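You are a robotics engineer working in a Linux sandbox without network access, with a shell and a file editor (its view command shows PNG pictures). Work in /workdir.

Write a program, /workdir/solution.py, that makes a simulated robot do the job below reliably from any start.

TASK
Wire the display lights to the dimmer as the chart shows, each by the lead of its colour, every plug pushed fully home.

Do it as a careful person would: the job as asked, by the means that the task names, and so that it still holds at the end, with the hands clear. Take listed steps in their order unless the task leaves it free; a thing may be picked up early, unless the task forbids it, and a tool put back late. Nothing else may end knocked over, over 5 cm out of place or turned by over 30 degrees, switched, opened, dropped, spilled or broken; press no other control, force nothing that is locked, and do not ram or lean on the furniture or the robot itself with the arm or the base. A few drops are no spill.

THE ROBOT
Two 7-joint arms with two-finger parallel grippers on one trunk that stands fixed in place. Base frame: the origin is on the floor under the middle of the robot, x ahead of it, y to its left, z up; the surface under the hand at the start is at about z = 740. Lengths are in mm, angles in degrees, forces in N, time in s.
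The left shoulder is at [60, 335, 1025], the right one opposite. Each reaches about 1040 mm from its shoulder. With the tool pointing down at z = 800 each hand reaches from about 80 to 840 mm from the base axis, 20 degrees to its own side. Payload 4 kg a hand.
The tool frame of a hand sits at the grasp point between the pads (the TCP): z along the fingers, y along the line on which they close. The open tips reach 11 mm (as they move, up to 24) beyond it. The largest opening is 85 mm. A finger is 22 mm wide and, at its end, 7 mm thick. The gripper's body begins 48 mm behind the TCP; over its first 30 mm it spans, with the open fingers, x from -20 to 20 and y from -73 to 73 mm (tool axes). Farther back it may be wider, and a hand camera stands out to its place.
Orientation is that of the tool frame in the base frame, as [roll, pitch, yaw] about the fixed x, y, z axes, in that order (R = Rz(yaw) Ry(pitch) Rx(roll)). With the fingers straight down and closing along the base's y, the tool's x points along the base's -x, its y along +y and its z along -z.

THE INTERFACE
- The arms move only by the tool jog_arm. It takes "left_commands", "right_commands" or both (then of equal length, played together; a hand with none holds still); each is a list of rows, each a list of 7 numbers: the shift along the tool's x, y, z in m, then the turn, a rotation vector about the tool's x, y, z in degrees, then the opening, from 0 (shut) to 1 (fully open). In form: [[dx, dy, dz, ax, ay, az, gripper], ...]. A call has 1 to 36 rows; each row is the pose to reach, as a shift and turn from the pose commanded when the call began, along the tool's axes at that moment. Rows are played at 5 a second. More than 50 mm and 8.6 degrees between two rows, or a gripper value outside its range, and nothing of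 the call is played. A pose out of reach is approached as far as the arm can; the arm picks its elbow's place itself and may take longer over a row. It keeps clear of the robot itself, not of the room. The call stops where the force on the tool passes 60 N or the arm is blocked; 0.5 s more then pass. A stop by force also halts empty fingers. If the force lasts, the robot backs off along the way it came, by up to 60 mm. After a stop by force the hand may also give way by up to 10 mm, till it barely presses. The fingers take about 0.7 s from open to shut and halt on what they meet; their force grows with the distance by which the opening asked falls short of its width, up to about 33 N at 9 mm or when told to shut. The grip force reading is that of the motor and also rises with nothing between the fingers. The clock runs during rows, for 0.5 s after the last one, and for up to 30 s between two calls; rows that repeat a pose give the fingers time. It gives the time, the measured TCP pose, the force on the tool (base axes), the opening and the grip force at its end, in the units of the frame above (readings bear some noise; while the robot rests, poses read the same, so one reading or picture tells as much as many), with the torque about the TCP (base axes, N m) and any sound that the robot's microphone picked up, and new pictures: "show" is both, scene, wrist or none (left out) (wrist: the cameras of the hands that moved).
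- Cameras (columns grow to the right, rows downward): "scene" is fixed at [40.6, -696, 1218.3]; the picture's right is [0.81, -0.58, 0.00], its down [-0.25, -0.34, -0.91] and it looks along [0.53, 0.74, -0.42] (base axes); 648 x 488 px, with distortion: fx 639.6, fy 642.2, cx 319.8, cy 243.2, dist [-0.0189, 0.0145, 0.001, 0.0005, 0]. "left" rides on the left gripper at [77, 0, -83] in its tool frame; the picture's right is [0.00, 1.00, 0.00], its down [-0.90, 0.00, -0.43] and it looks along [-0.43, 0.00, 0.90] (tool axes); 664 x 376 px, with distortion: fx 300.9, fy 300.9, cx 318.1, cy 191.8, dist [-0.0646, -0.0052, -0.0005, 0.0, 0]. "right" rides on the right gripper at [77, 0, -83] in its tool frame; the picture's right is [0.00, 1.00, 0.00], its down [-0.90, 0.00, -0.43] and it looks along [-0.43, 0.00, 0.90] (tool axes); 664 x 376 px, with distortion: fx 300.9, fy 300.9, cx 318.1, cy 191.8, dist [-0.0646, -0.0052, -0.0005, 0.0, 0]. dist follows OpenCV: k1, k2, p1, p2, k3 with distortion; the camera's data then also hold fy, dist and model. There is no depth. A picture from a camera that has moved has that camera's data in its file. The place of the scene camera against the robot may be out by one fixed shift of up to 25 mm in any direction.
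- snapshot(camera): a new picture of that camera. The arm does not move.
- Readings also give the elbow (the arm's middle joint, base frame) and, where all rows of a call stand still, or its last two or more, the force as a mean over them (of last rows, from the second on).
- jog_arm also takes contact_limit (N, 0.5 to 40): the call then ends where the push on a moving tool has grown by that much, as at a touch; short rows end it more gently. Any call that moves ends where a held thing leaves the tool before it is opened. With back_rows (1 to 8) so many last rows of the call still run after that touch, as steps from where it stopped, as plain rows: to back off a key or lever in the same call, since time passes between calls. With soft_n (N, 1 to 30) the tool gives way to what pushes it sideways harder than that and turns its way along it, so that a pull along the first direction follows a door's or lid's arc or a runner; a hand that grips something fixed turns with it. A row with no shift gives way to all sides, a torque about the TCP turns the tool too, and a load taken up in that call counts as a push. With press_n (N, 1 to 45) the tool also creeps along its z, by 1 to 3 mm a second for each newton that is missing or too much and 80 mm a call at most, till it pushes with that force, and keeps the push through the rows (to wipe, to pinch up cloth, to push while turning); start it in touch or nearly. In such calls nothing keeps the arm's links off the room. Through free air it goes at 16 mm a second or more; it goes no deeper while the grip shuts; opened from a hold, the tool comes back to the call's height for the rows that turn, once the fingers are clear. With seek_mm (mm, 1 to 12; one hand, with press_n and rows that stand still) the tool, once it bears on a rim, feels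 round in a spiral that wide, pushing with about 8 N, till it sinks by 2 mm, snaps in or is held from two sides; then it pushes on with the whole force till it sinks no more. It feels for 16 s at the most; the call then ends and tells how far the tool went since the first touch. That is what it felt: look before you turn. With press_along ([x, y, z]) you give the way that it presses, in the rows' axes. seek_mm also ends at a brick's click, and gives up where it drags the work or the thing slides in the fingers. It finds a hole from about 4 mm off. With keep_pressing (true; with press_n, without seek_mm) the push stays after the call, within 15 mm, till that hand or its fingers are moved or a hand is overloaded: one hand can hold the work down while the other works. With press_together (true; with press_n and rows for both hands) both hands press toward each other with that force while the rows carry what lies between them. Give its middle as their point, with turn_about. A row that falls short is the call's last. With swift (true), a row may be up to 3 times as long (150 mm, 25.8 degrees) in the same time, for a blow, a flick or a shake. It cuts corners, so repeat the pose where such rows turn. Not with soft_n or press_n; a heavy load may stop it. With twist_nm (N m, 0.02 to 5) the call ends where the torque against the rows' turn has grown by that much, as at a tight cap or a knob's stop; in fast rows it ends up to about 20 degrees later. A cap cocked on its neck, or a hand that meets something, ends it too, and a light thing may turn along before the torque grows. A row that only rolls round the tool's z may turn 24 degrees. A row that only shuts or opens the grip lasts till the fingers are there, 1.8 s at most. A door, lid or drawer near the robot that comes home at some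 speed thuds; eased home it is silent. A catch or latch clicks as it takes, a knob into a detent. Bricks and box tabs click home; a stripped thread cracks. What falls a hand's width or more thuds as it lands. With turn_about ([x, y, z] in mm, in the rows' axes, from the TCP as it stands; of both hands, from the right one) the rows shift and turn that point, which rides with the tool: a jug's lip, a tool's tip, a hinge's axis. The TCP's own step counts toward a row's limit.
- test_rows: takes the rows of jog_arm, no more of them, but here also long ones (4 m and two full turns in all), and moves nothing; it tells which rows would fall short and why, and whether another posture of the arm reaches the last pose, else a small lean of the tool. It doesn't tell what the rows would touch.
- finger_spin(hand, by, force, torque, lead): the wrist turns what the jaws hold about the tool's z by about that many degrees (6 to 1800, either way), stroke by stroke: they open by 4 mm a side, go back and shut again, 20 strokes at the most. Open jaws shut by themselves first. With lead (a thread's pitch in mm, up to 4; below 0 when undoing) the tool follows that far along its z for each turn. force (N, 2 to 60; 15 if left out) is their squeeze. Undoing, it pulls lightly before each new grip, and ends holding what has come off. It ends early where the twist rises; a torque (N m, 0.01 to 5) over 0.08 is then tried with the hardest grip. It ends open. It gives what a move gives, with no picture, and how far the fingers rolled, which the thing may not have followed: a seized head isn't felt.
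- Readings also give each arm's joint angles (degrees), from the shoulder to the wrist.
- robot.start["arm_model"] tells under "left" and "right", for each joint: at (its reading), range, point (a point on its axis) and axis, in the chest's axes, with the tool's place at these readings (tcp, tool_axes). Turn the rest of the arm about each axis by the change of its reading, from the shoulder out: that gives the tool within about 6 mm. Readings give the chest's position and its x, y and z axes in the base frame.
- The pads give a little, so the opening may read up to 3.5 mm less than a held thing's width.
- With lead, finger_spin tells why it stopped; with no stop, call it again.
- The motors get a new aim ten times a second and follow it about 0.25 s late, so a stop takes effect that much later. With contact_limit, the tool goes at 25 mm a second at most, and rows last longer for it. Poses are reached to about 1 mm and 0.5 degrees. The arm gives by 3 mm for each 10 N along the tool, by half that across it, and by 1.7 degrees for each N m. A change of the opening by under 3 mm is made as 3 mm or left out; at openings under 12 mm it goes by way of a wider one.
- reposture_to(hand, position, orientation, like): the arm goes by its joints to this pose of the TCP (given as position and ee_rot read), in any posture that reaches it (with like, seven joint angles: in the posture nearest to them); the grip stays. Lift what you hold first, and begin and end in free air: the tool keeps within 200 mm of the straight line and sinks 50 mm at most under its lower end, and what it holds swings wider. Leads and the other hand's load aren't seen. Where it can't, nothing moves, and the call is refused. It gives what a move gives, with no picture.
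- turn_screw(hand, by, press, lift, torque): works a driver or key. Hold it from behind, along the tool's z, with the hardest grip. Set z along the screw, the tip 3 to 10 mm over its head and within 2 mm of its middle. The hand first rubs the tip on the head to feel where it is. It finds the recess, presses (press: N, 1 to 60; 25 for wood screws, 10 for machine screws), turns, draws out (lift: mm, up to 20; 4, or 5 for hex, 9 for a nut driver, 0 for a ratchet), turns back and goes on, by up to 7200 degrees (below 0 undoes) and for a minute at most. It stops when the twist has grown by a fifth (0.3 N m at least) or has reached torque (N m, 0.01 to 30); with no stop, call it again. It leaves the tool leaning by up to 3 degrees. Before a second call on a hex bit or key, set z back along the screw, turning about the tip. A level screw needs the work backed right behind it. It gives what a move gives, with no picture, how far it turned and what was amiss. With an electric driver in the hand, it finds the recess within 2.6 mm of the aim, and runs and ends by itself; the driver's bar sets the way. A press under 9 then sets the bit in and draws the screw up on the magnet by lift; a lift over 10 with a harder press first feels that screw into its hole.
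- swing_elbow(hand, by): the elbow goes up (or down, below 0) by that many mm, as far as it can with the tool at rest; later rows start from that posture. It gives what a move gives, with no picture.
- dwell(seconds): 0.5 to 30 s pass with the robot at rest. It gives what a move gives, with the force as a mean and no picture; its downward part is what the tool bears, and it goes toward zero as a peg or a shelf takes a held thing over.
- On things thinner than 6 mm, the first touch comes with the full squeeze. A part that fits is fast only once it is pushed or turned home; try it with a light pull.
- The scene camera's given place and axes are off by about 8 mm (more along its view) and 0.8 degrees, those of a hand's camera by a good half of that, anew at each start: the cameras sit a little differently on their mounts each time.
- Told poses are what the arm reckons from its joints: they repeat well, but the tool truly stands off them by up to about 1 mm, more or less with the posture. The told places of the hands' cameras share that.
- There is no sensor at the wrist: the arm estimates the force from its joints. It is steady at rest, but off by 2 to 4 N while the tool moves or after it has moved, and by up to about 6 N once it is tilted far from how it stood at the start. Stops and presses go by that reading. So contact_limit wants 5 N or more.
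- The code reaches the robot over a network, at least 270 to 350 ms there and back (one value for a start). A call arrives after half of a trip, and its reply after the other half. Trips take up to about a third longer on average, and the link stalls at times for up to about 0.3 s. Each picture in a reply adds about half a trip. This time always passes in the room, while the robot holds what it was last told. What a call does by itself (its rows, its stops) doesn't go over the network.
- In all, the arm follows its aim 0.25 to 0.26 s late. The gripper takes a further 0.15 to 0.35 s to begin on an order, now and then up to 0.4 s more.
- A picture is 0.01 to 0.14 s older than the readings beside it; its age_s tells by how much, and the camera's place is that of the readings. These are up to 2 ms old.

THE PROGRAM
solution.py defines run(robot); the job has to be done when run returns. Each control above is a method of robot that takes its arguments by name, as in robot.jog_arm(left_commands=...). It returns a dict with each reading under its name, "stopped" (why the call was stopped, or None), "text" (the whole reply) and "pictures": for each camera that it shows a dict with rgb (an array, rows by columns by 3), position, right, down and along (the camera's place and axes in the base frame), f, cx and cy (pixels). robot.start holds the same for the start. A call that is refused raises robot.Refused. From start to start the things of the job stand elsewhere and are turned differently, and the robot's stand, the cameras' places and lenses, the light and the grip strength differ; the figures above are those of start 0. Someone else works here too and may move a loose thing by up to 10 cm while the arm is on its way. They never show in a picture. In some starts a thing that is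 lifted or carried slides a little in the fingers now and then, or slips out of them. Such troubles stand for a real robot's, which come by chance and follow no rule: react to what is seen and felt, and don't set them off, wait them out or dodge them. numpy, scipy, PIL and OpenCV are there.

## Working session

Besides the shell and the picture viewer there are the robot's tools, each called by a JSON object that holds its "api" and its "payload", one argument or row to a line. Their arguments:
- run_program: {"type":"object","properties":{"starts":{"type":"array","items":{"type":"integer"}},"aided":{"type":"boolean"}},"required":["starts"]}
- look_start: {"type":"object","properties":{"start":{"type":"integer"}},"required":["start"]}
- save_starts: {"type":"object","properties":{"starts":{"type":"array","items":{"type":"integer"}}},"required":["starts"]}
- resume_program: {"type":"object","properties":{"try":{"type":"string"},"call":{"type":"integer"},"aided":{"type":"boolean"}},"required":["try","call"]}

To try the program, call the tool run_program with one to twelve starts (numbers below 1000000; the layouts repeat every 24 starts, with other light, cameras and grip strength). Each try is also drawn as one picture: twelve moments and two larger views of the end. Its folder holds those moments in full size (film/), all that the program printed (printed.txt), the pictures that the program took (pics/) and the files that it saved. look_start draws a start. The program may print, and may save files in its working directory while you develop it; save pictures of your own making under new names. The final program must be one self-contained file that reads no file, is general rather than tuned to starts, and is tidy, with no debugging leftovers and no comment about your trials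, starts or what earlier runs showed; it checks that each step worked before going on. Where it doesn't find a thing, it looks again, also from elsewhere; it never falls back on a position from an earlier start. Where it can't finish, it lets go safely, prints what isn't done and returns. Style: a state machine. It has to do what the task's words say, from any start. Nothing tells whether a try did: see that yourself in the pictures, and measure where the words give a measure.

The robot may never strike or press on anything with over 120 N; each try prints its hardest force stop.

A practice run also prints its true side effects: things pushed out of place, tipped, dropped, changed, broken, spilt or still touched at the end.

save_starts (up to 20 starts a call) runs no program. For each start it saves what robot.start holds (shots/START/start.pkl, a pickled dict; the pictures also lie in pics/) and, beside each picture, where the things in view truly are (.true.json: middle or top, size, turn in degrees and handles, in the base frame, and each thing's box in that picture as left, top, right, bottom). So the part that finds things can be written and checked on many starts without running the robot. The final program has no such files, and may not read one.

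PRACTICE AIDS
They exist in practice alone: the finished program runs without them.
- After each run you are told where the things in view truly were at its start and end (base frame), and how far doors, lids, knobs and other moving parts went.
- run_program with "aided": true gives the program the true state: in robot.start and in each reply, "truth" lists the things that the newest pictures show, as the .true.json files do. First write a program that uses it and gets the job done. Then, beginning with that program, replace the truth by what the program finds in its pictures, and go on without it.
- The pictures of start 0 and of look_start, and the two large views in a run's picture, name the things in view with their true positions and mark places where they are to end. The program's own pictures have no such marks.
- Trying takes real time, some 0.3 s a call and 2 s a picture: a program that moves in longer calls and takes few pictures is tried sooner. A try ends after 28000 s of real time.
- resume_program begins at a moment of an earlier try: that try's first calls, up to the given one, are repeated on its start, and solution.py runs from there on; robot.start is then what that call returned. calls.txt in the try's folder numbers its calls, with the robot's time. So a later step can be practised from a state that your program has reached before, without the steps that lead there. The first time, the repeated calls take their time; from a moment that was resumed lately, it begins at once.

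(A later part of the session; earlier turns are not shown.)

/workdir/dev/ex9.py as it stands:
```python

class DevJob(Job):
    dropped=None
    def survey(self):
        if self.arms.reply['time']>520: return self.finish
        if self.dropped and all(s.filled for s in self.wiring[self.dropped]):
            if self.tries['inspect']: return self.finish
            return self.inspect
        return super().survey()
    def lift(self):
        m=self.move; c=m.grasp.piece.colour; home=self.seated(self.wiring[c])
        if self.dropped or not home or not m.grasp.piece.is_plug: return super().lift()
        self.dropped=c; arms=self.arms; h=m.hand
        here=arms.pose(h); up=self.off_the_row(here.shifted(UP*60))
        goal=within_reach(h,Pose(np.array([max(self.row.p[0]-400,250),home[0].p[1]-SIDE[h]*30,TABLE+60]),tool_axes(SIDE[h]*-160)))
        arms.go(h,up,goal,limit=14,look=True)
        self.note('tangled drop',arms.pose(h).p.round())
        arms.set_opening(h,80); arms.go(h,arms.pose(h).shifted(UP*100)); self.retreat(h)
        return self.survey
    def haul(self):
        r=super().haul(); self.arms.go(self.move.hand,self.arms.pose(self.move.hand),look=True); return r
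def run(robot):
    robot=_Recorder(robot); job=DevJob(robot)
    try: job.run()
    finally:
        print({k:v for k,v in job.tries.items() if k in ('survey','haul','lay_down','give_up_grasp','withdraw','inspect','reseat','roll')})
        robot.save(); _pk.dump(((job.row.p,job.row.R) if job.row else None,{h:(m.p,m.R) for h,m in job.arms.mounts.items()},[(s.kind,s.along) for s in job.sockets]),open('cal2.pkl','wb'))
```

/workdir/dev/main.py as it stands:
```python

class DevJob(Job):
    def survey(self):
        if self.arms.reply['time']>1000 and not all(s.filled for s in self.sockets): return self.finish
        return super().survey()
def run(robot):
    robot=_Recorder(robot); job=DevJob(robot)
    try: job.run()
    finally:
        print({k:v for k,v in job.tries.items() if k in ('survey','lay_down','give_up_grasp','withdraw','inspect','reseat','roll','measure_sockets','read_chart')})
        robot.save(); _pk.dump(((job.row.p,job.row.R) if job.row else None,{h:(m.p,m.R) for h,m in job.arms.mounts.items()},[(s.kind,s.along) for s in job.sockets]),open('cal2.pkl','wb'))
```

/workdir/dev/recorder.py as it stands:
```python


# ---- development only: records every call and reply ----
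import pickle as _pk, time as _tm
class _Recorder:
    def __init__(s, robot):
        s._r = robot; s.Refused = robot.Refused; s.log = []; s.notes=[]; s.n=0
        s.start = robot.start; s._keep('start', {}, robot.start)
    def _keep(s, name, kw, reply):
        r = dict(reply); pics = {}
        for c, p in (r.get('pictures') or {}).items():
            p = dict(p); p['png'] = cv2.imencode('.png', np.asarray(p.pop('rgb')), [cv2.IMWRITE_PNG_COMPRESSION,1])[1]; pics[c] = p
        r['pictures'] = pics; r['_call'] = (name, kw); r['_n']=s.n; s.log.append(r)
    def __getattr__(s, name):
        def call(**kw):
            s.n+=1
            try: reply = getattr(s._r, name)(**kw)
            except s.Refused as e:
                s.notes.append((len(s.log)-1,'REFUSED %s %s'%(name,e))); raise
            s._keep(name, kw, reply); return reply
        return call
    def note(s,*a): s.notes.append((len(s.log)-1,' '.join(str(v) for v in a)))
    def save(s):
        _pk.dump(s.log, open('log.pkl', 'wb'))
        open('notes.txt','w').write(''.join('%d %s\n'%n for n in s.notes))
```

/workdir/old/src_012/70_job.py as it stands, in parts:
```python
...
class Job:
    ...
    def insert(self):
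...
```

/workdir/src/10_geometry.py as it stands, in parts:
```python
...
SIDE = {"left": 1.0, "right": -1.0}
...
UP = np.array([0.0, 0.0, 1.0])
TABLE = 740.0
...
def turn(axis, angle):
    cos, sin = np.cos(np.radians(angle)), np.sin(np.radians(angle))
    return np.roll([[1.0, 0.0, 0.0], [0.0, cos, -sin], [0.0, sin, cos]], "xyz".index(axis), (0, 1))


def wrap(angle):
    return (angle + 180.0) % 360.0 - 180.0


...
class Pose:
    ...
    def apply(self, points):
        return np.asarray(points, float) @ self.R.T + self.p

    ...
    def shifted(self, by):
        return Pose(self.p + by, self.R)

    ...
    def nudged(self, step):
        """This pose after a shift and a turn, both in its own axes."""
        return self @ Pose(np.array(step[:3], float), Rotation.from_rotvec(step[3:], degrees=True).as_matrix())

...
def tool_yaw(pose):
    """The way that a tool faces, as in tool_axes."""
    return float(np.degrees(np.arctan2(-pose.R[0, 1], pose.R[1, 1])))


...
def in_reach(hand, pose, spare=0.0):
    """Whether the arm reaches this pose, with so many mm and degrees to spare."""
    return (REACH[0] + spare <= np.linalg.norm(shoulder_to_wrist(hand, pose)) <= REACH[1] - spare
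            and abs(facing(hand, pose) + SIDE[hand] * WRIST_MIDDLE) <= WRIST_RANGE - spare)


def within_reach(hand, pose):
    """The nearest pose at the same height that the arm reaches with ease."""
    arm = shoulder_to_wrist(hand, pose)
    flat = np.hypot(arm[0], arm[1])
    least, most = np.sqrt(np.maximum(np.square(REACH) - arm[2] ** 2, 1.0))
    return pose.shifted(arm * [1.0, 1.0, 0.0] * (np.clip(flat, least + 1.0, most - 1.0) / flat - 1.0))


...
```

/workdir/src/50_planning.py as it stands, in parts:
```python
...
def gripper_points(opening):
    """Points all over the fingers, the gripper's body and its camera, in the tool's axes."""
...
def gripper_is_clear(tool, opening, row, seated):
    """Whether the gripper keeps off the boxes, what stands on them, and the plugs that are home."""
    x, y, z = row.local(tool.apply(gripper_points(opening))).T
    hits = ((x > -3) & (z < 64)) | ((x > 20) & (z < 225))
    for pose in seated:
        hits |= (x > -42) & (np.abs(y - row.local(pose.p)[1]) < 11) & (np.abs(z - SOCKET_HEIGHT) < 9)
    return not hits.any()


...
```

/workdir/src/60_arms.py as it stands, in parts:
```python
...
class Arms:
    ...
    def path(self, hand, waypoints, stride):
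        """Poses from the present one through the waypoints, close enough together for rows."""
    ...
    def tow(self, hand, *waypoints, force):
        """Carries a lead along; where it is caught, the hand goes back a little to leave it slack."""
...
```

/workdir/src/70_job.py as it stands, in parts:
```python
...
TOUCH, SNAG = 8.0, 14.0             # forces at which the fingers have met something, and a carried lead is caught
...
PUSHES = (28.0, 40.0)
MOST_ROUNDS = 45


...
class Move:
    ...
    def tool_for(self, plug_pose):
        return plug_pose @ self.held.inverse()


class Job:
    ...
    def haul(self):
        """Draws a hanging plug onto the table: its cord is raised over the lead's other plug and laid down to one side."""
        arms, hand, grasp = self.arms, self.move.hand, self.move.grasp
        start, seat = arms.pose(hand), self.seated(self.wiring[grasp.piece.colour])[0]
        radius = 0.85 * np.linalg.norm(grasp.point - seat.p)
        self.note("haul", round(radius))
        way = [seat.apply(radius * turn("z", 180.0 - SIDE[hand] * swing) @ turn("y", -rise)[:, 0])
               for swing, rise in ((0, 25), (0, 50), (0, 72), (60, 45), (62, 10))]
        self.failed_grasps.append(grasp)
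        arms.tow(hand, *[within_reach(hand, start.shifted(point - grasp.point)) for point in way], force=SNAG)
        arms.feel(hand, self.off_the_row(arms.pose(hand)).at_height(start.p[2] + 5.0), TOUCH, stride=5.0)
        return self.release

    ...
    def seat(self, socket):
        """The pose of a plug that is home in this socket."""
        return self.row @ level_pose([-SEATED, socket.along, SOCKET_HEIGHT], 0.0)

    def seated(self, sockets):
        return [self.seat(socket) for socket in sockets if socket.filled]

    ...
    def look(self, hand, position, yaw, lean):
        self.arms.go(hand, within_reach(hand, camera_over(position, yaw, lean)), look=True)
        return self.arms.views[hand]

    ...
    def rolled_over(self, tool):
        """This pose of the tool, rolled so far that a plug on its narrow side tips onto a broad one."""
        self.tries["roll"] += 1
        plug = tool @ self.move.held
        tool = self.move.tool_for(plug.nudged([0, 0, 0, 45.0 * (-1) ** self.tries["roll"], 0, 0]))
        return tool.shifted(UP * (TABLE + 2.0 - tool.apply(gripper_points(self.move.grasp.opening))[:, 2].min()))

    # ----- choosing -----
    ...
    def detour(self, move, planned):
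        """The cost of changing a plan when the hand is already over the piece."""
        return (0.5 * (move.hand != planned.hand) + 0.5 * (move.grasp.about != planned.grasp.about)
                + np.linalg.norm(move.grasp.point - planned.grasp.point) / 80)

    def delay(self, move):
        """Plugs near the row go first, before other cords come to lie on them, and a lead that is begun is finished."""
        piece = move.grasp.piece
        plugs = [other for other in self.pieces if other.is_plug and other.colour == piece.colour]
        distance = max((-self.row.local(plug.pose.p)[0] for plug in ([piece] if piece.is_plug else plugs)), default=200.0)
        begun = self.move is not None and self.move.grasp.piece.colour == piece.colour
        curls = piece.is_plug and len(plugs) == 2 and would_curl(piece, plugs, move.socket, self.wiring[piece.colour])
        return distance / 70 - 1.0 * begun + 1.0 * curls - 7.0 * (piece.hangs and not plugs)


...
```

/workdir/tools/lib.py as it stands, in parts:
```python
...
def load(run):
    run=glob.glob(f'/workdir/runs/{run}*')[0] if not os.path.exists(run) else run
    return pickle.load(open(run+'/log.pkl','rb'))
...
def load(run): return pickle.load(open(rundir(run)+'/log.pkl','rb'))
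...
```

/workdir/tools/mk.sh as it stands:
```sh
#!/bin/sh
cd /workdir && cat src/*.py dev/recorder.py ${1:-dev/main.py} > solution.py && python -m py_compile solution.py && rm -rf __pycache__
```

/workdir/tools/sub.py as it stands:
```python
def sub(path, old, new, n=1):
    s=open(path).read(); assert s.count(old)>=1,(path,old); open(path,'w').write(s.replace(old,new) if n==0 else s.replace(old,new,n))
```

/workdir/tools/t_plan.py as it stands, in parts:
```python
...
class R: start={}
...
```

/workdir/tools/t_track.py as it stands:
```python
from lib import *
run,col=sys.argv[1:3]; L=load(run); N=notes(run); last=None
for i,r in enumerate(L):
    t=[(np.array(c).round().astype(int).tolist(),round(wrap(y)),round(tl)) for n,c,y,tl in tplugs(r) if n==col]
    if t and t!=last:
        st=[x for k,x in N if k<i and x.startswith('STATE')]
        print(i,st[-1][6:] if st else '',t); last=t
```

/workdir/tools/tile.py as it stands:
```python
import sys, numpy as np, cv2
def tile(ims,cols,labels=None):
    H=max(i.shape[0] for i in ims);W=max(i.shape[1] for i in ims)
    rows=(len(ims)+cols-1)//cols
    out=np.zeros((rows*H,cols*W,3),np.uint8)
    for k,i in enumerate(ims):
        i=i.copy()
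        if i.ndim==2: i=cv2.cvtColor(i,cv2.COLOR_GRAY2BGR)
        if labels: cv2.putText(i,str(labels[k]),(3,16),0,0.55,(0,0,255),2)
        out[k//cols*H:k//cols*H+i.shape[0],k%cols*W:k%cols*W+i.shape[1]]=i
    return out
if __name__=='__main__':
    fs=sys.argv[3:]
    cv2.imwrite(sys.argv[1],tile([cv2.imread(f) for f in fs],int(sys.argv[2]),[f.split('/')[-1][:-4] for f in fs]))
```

```bash
cd /workdir && grep -n "STATE survey" runs/015_start10/notes.txt | head -20; grep "plugs" runs/015_start10/notes.txt; python tools/t_track.py 015_start10 blue; python tools/t_track.py 015_start10 red | tail -n 22; cat tools/t_cord.py; cat tools/lib.py
```

```text
7:20 STATE survey
22:33 STATE survey
33:44 STATE survey
48:58 STATE survey
65:74 STATE survey
79:89 STATE survey
94:106 STATE survey
108:118 STATE survey
122:129 STATE survey
136:137 STATE survey
153:152 STATE survey
168:165 STATE survey
21 plugs red 415,-14,-113 0.80 red 461,-38,-116 0.78 blu 535,-259,87 0.83 blu 483,-254,87 0.81 yel 566,47,-57 0.84 yel 524,16,-60 0.83 bla 349,-195,90 0.84 bla 401,-192,93 0.82
34 plugs red 461,-37,-117 0.79 red 415,-14,-113 0.78 blu 525,-75,30 0.85 yel 567,47,-57 0.84 yel 524,16,-60 0.82 bla 349,-193,90 0.84 bla 401,-191,90 0.80
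46 plugs red 461,-38,-116 0.79 red 415,-14,-113 0.78 yel 567,47,-57 0.84 yel 524,17,-60 0.82 bla 400,-192,87 0.79
59 plugs red 382,-137,171 0.87 red 487,-93,-123 0.79 yel 552,10,42 0.81 bla 400,-191,86 0.78
75 plugs red 445,-168,-134 0.76 bla 400,-192,87 0.79
90 plugs red 485,-179,-111 0.77 red 507,-129,74 0.71 bla 400,-191,87 0.82
107 plugs red 503,-102,119 0.79 red 518,-140,-75 0.79 bla 400,-190,87 0.79
119 plugs red 502,-102,120 0.80 red 518,-141,-74 0.79 bla 400,-192,86 0.83
130 plugs red 517,-140,-80 0.84 red 505,-104,119 0.81 bla 400,-192,87 0.80
138 plugs red 518,-139,-78 0.80 red 505,-100,-49 0.79 bla 400,-192,86 0.76
153 plugs red 495,-199,108 0.88 red 511,-232,-73 0.77 bla 400,-192,86 0.76
0  [([485, -251, 746], 86, 90), ([537, -255, 746], 86, 90)]
26 grip [([485, -251, 746], 86, 90), ([536, -255, 746], 86, 90)]
27 lift [([485, -251, 746], 86, 90), ([500, -270, 825], 86, 90)]
28 carry [([520, -90, 746], 32, 90), ([506, -79, 824], 0, 90)]
29 align [([523, -81, 746], 30, 90), ([579, -80, 770], 0, 90)]
30 align [([523, -81, 746], 30, 90), ([580, -79, 770], 0, 90)]
31 push [([526, -73, 746], 28, 90), ([596, -80, 770], 0, 90)]
32 release [([526, -73, 746], 28, 90), ([596, -80, 770], 0, 91)]
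39 grip [([527, -73, 746], 28, 90), ([596, -80, 770], 0, 91)]
40 lift [([297, -108, 783], -122, 90), ([596, -80, 770], 0, 91)]
41 lift [([244, -113, 777], -160, 90), ([596, -80, 770], 0, 91)]
42 lift [([282, -120, 528], -165, 41), ([596, -80, 770], 0, 91)]
43 lift [([315, -154, 523], -162, 41), ([596, -80, 770], 0, 91)]
44 lift [([321, -136, 524], -162, 47), ([596, -80, 770], 0, 91)]
45 survey [([317, -139, 524], -163, 45), ([596, -80, 770], 0, 91)]
56 push [([317, -139, 524], -163, 45), ([596, -80, 770], 0, 90)]
66 carry [([317, -139, 524], -163, 45), ([596, -80, 770], 1, 90)]
67 align [([317, -139, 524], -163, 45), ([596, -80, 770], 1, 91)]
68 align [([317, -139, 524], -163, 45), ([596, -80, 770], 1, 90)]
80 grip [([317, -139, 524], -163, 45), ([596, -80, 770], 1, 91)]
94 grip [([317, -139, 524], -163, 45), ([596, -80, 770], 0, 91)]
102 release [([325, -134, 527], -159, 49), ([596, -80, 770], 0, 91)]
103 release [([316, -137, 526], -161, 45), ([596, -80, 770], 0, 91)]
104 release [([316, -137, 526], -162, 45), ([596, -80, 770], 0, 91)]
87 release [([485, -180, 748], -109, 80), ([508, -133, 746], -116, 90)]
94 grip [([485, -181, 748], -109, 81), ([508, -134, 746], -115, 90)]
95 grip [([484, -179, 748], -109, 81), ([508, -134, 746], -115, 90)]
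96 lift [([490, -166, 827], -109, 81), ([510, -138, 746], -112, 90)]
97 carry [([507, -85, 824], -34, 82), ([511, -140, 746], -93, 90)]
98 carry [([503, -104, 825], -34, 82), ([511, -140, 746], -92, 90)]
99 lay_down [([493, -96, 824], -34, 83), ([511, -140, 746], -89, 90)]
100 lay_down [([500, -104, 826], -34, 82), ([511, -140, 746], -89, 90)]
101 lay_down [([500, -105, 751], -34, 82), ([512, -139, 750], -83, 110)]
102 release [([504, -105, 753], -48, 94), ([518, -141, 746], -78, 90)]
103 release [([503, -107, 754], -48, 91), ([518, -141, 746], -78, 90)]
144 grip [([505, -104, 753], -58, 92), ([518, -140, 746], -75, 90)]
145 lift [([489, -104, 785], -58, 92), ([502, -140, 778], -75, 90)]
146 lay_down [([499, -197, 785], -59, 92), ([512, -234, 778], -75, 90)]
147 lay_down [([499, -197, 754], -59, 92), ([512, -233, 746], -75, 90)]
148 release [([498, -198, 754], -60, 91), ([512, -233, 746], -75, 90)]
158 grip [([498, -198, 754], -60, 91), ([513, -233, 746], -74, 90)]
159 lift [([484, -197, 749], -67, 77), ([500, -218, 825], -74, 90)]
160 carry [([483, -197, 747], -65, 88), ([506, -40, 825], -1, 91)]
161 align [([482, -203, 746], -72, 90), ([579, -39, 770], 0, 90)]
162 align [([482, -203, 746], -72, 90), ([580, -39, 770], -1, 90)]
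163 push [([482, -203, 746], -75, 90), ([596, -40, 770], 0, 90)]
from lib import *
import time
W={'red':12,'black':12,'blue':16,'yellow':16}
COL={'red':(255,0,255),'blue':(255,255,0),'yellow':(0,160,0),'black':(0,255,255)}
def draw(im,v,p,col):
    if p.is_plug:
        q=v.project(p.pose.apply([[23,0,0],[14,p.width/2,6],[-13,p.width/2,6],[-13,-p.width/2,6],[14,-p.width/2,6]]))
        cv2.polylines(im,[np.round(q*16).astype(np.int32)],True,col,1,cv2.LINE_AA,4)
    else:
        cv2.circle(im,tuple(np.round(v.project(p.pose.p)*16).astype(int).tolist()),20,col,-1,cv2.LINE_AA,4)
def seats(r,row,S):
    out=[]
    for n,c,y,t in tplugs(r):
        l=row.local(c)
        if l[2]>24 and l[0]>-20: out.append((n,row@level_pose([-14,min(S,key=lambda s:abs(s.along-l[1])).along,30],0)))
    return out
if __name__=='__main__':
  ims=[]
  for arg in sys.argv[1:]:
    run,ks=arg.split(':'); L=load(run); row,m,S=cal(run)
    for k in eval(ks+','):
        st=seats(L[k],row,S); t=time.time()
        ss=[Sight(view(L[k],h,m),row,287,[p for _,p in st]) for h in HANDS]; ps=[]; out=[]
        for c in W:
            mine=[p for n,p in st if n==c]
            found=distinct(p for s in ss for p in s.plugs(c,W[c]))[:2-len(mine)]
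            ps+=found
            e=(mine+[p.pose for p in found])[:1]
            for pose in e:
                q=follow_cord(ss,Piece(c,W[c],pose,1,ss[0]),620); ps+=q; out.append((c,len(mine),q[-1].arc if q else None))
        print(run,k,round(time.time()-t,1),out)
        for s in ss:
            im=bgr(s.view)
            for p in ps: draw(im,s.view,p,COL[p.colour])
            ims.append(im[:300])
  cv2.imwrite('view/a.png',tile(ims,2))
import glob, pickle, json, sys, os
sys.path.insert(0,'/workdir/tools')
from tile import tile
exec(''.join(open(f).read() for f in sorted(glob.glob('/workdir/src/*.py'))))
np.set_printoptions(suppress=True,precision=2,linewidth=200)
def ident(): return {h:level_pose(np.zeros(3),0) for h in HANDS}
def load(run):
    run=glob.glob(f'/workdir/runs/{run}*')[0] if not os.path.exists(run) else run
    return pickle.load(open(run+'/log.pkl','rb'))
def pic(r,c):
    p=dict(r['pictures'][c])
    if 'rgb' not in p: p['rgb']=cv2.imdecode(p['png'],1)
    return p
def toolpose(r,h): return Pose(np.array(r[h+'_position'],float),Rotation.from_euler('xyz',r[h+'_ee_rot'],degrees=True).as_matrix())
def view(r,h,mounts=None): return View(pic(r,h),h,toolpose(r,h),r[h+'_gripper_width'],mounts or ident())
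def shot(s): return pickle.load(open(f'/workdir/shots/{s}/start.pkl','rb'))
def bgr(v): return v.rgb[...,::-1].copy()
def rundir(run): return glob.glob(f'/workdir/runs/{run}')[0] if glob.glob(f'/workdir/runs/{run}') else glob.glob(f'/workdir/runs/{run}*')[0]
def load(run): return pickle.load(open(rundir(run)+'/log.pkl','rb'))
def cal(run):
    r,m,S=pickle.load(open(rundir(run)+'/cal2.pkl','rb'))
    return Pose(*r),{h:Pose(*v) for h,v in m.items()},[Socket(a,[],[k]) for k,a in S]
def notes(run): return [(int(l.split()[0]),l.split(' ',1)[1].strip()) for l in open(rundir(run)+'/notes.txt')]
def tplugs(r): return [(t['name'].split()[0],t['centre'],t['yaw']+90,t['tilt']) for t in r.get('truth',{}).get('things',[]) if 'plug' in t['name']] if isinstance(r.get('truth'),dict) else [(t['name'].split()[0],t['centre'],t['yaw']+90,t['tilt']) for t in r.get('truth') or [] if 'plug' in t['name']]
```

```bash
cd /workdir && grep -n "plugs" runs/015_start10/notes.txt | head -3; python tools/t_cord.py 015_start10:46,75,107; python tools/t_plan.py 015_start10:46 >/tmp/o.txt; cat /tmp/o.txt; python tools/t_cord.py 015_start10:46,75,107 >/dev/null
```

```text
8:21 plugs red 415,-14,-113 0.80 red 461,-38,-116 0.78 blu 535,-259,87 0.83 blu 483,-254,87 0.81 yel 566,47,-57 0.84 yel 524,16,-60 0.83 bla 349,-195,90 0.84 bla 401,-192,93 0.82
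23:34 plugs red 461,-37,-117 0.79 red 415,-14,-113 0.78 blu 525,-75,30 0.85 yel 567,47,-57 0.84 yel 524,16,-60 0.82 bla 349,-193,90 0.84 bla 401,-191,90 0.80
34:46 plugs red 461,-38,-116 0.79 red 415,-14,-113 0.78 yel 567,47,-57 0.84 yel 524,17,-60 0.82 bla 400,-192,87 0.79
015_start10 46 1.3 [('red', 0, 540.0), ('black', 0, 534.0), ('blue', 1, 282.0), ('yellow', 0, 546.0)]
015_start10 75 0.9 [('red', 0, 540.0), ('black', 0, 534.0), ('blue', 1, 282.0), ('yellow', 2, 534.0)]
015_start10 107 0.7 [('red', 0, 54.0), ('black', 0, 540.0), ('blue', 1, 282.0), ('yellow', 2, 528.0)]
015_start10 46 0.9 0.3 0.3 69 right yellow [525.  17. 746.] -61 arc 0.0 sh -4.0 lean 0.0 0.0 pin 0 0 True -320 cost 0.00 place [409.  80. 746.] -61
```

View /workdir/view/a.png

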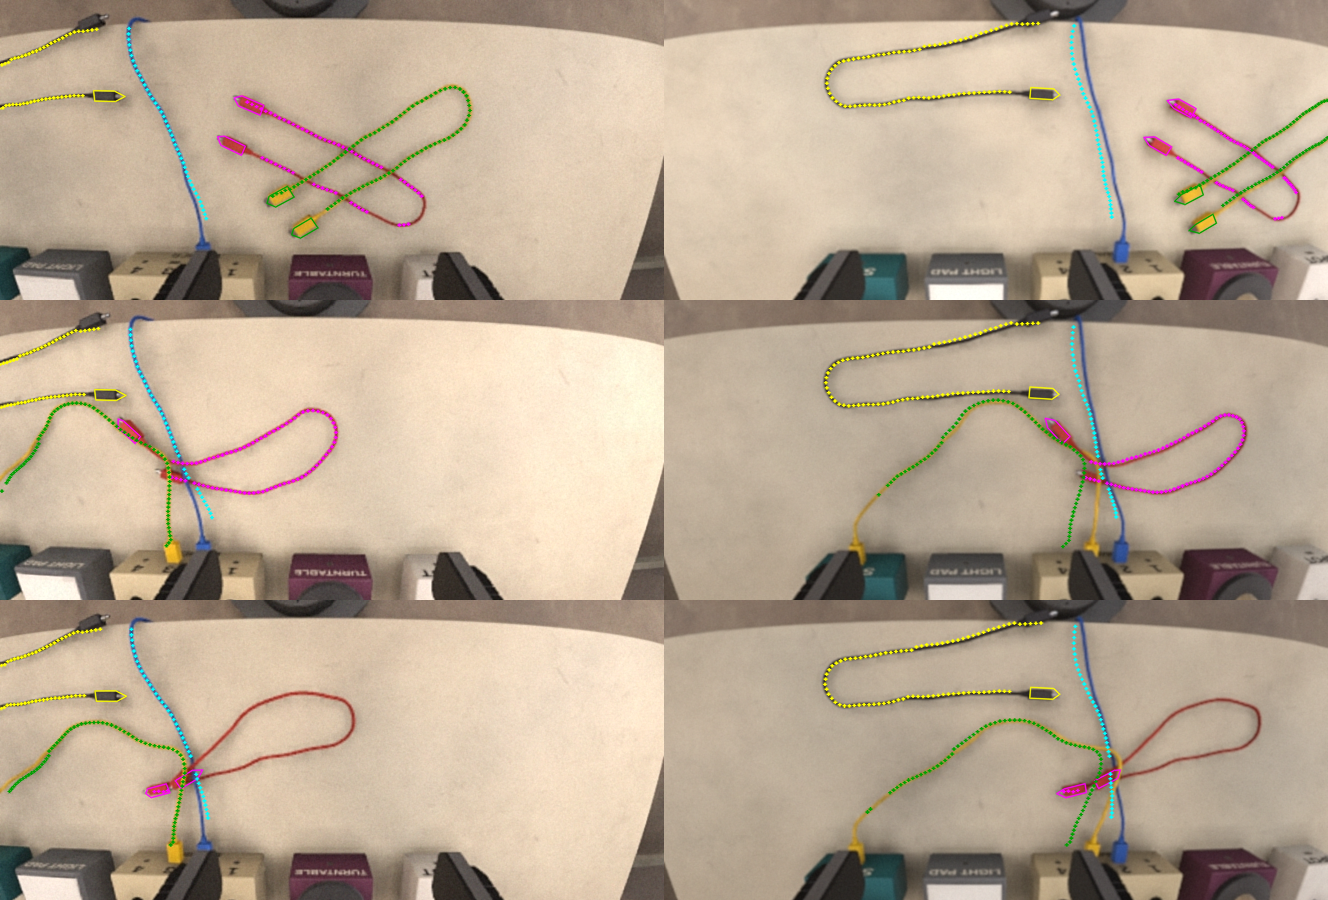

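```bash
cd /workdir && cp -r src old/src_015 && cat > /tmp/e.py <<'EOF'
exec(open('tools/sub.py').read())
J='src/70_job.py'
sub(J,'''        way = [seat.apply(radius * turn("z", 180.0 - SIDE[hand] * swing) @ turn("y", -rise)[:, 0])
               for swing, rise in ((0, 25), (0, 50), (0, 72), (60, 45), (62, 10))]
        self.failed_grasps.append(grasp)
        arms.tow(hand, *[within_reach(hand, start.shifted(point - grasp.point)) for point in way], force=SNAG)
''','''        force, route = HAULS[(self.tries["haul"] - 1) % len(HAULS)]
        way = [seat.apply(radius * turn("z", 180.0 - SIDE[hand] * swing) @ turn("y", -rise)[:, 0]) for swing, rise in route]
        self.failed_grasps.append(grasp)
        arms.tow(hand, *[within_reach(hand, start.shifted(point - grasp.point)) for point in way], force=force)
''')
sub(J,'''MOST_ROUNDS = 45
''','''HAULS = ((SNAG, ((0, 25), (0, 50), (0, 72), (60, 45), (62, 10))),     # force, and angles sideways and upward
         (22.0, ((25, 20), (50, 25), (62, 35), (62, 10))))
MOST_ROUNDS = 45
''')
sub(J,'''        """This pose of the tool, rolled so far that a plug on its narrow side tips onto a broad one."""
        self.tries["roll"] += 1
        plug = tool @ self.move.held
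        tool = self.move.tool_for(plug.nudged([0, 0, 0, 45.0 * (-1) ** self.tries["roll"], 0, 0]))
        return tool.shifted(UP * (TABLE + 2.0 - tool.apply(gripper_points(self.move.grasp.opening))[:, 2].min()))
''','''        """This pose of the tool, rolled clear of the row so far that a plug on its narrow side tips onto a broad one."""
        move, rolls = self.move, []
        for angle in (55.0, -55.0, 45.0, -45.0):
            rolled = move.tool_for((tool @ move.held).nudged([0, 0, 0, angle, 0, 0]))
            if rolled.R[:, 2] @ self.row.R[:, 0] > -0.15 and in_reach(move.hand, rolled):
                rolls.append(rolled.shifted(UP * (TABLE + 2.0 - rolled.apply(gripper_points(move.grasp.opening))[:, 2].min())))
        self.tries["roll"] += 1
        return rolls[(self.tries["roll"] - 1) % len(rolls)] if rolls else tool
''')
sub(J,'''        """The cost of changing a plan when the hand is already over the piece."""
        return (0.5 * (move.hand != planned.hand) + 0.5 * (move.grasp.about != planned.grasp.about)
                + np.linalg.norm(move.grasp.point - planned.grasp.point) / 80)
''','''        """The cost of changing a plan when the hand is already over the piece; it grows with each look."""
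        swing = abs(wrap(tool_yaw(move.grasp.tool) - tool_yaw(planned.grasp.tool)))
        change = 0.5 * (move.hand != planned.hand) + 0.5 * (swing > 90)
        return change * self.tries["approach"] ** 2 + np.linalg.norm(move.grasp.point - planned.grasp.point) / 80
''')
sub(J,'''        begun = self.move is not None and self.move.grasp.piece.colour == piece.colour
''','''        begun = (self.move is not None and self.move.grasp.piece.colour == piece.colour) + len(self.seated(self.wiring[piece.colour]))
''')
sub(J,"- 7.0 * (piece.hangs and not plugs)","- 9.0 * (piece.hangs and not plugs)")
P='src/50_planning.py'
sub(P,'''    """Whether the gripper keeps off the boxes, what stands on them, and the plugs that are home."""''','''    """Whether the gripper keeps off the table, the boxes, what stands on them, and the plugs that are home."""''')
sub(P,"hits = ((x > -3) & (z < 64)) | ((x > 20) & (z < 225))","hits = (z < -3) | ((x > -3) & (z < 64)) | ((x > 20) & (z < 225))")
EOF
python /tmp/e.py && python - <<'EOF'
import sys; sys.path.insert(0,'tools')
from lib import *
for r in ('015_start3','015_start9'):
    L=load(r); print(L[0]['left_position'],L[0]['right_position'])
EOF
python tools/t_plan.py 015_start10:46,75; python tools/brief.py 015_start9 015_start3 | cut -c1-250
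```

```text
[430.7, 331.3, 1109.3] [446.6, -109.0, 1062.3]
[428.9, 165.7, 1066.0] [417.0, -194.3, 1091.6]
015_start10 46 0.6 0.2 0.4 69 right blue [ 326. -156.  742.] 168 arc 258.0 sh 0.0 lean 0.0 0.0 pin 0 0 False 320 cost 6.89 place [ 369. -100.  746.] 143
015_start10 75 0.6 0.1 0.2 31 right blue [ 328. -156.  742.] 174 arc 258.0 sh 0.0 lean 0.0 0.0 pin 0 0 False 320 cost 6.89 place [ 368. -180.  746.] 149
== 015_start9
35 l blu 570,-15,81 s-4 D320 >s-4 p0 t0 T h-0.0 w15.8 TANGLED DROP [309. -61. 799.]
60 r blu 431,-99,168 arc264 i320 >arc264 p0 t0 F h0.1 w3.2 HAUL 231
76 l blu 599,-64,-11 s-4 D320 >s-4 p0 t0 T h-0.0 w11.9 lay [569 -11] -17
91 l blu 572,-14,-20 s-4 D320 >s-4 p0 t0 T h-1.0 w11.9 lay [589 29] -22
106 l blu 589,21,-24 s-4 D320 >s-4 p0 t0 T h-0.0 w11.9 lay [609 69] -25
121 l blu 608,69,-47 s-4 D320 >s-4 p0 t0 T h0.3 w11.9 lay [529 149] -46
136 l blu 544,162,-5 s-9 D320 >s-4 p0 t0 T h0.2 w11.9 lay [509 209] -2
151 l blu 520,195,8 s-4 D320 >s-4 p0 t0 T h0.3 w11.9 lay [489 249] 9
166 l blu 489,249,21 s-4 D320 >s-4 p0 t0 T h-0.3 w18.4 GIVEUP
== 015_start3
36 r red 496,198,-82 s-4 D-180 >s-4 p0 t0 T h-0.3 w11.9 TANGLED DROP [309. 190. 800.]
48 l red 434,218,174 arc270 i-180 >arc270 p0 t0 F h-0.5 w2.4 HAUL 229
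66 l red 455,197,174 arc294 i-180 >arc294 p0 t0 F h0.4 w2.1 HAUL 209
84 l red 430,182,174 arc270 i-180 >arc270 p0 t0 F h-0.2 w2.8 HAUL 228
115 l yel 672,170,-30 s-14 i-321 >s-14 p0 t14 F h18.4 GIVEUP
125 r blu 603,119,124 s-4 L20 D20 >s12 p0 t6 F h-0.2 w16.1 lay [570 -20] 123
153 r yel 632,208,64 s-4 L20 D-321 >s-4 p0 t0 T h-0.0 w16.1 P gap6.2 off[-6.2 0.4 0.7] P gap-2.3 SNAP
```

```bash
cd /workdir && python - <<'EOF'
s=open('dev/ex9.py').read()
s=s.replace('''class DevJob(Job):
    dropped=None''','''class FullJob(Job):
    def survey(self):
        if self.arms.reply['time']>1100 and not all(s.filled for s in self.sockets): return self.finish
        return super().survey()
class DevJob(Job):
    dropped=None''').replace("time']>520","time']>800")
s=s.replace("job=DevJob(robot)","job=(DevJob if any(np.linalg.norm(np.array(robot.start['left_position'])-p)<3 for p in ([430.7, 331.3, 1109.3],[428.9, 165.7, 1066.0])) else FullJob)(robot)")
open('dev/ex10.py','w').write(s)
EOF
tools/mk.sh dev/ex10.py; tail -n 30 solution.py; cp -r src old/src_016
```

```text
class FullJob(Job):
    def survey(self):
        if self.arms.reply['time']>1100 and not all(s.filled for s in self.sockets): return self.finish
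        return super().survey()
class DevJob(Job):
    dropped=None
    def survey(self):
        if self.arms.reply['time']>800: return self.finish
        if self.dropped and all(s.filled for s in self.wiring[self.dropped]):
            if self.tries['inspect']: return self.finish
            return self.inspect
        return super().survey()
    def lift(self):
        m=self.move; c=m.grasp.piece.colour; home=self.seated(self.wiring[c])
        if self.dropped or not home or not m.grasp.piece.is_plug: return super().lift()
        self.dropped=c; arms=self.arms; h=m.hand
        here=arms.pose(h); up=self.off_the_row(here.shifted(UP*60))
        goal=within_reach(h,Pose(np.array([max(self.row.p[0]-400,250),home[0].p[1]-SIDE[h]*30,TABLE+60]),tool_axes(SIDE[h]*-160)))
        arms.go(h,up,goal,limit=14,look=True)
        self.note('tangled drop',arms.pose(h).p.round())
        arms.set_opening(h,80); arms.go(h,arms.pose(h).shifted(UP*100)); self.retreat(h)
        return self.survey
    def haul(self):
        r=super().haul(); self.arms.go(self.move.hand,self.arms.pose(self.move.hand),look=True); return r
def run(robot):
    robot=_Recorder(robot); job=(DevJob if any(np.linalg.norm(np.array(robot.start['left_position'])-p)<3 for p in ([430.7, 331.3, 1109.3],[428.9, 165.7, 1066.0])) else FullJob)(robot)
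    try: job.run()
    finally:
        print({k:v for k,v in job.tries.items() if k in ('survey','haul','lay_down','give_up_grasp','withdraw','inspect','reseat','roll')})
        robot.save(); _pk.dump(((job.row.p,job.row.R) if job.row else None,{h:(m.p,m.R) for h,m in job.arms.mounts.items()},[(s.kind,s.along) for s in job.sockets]),open('cal2.pkl','wb'))
```

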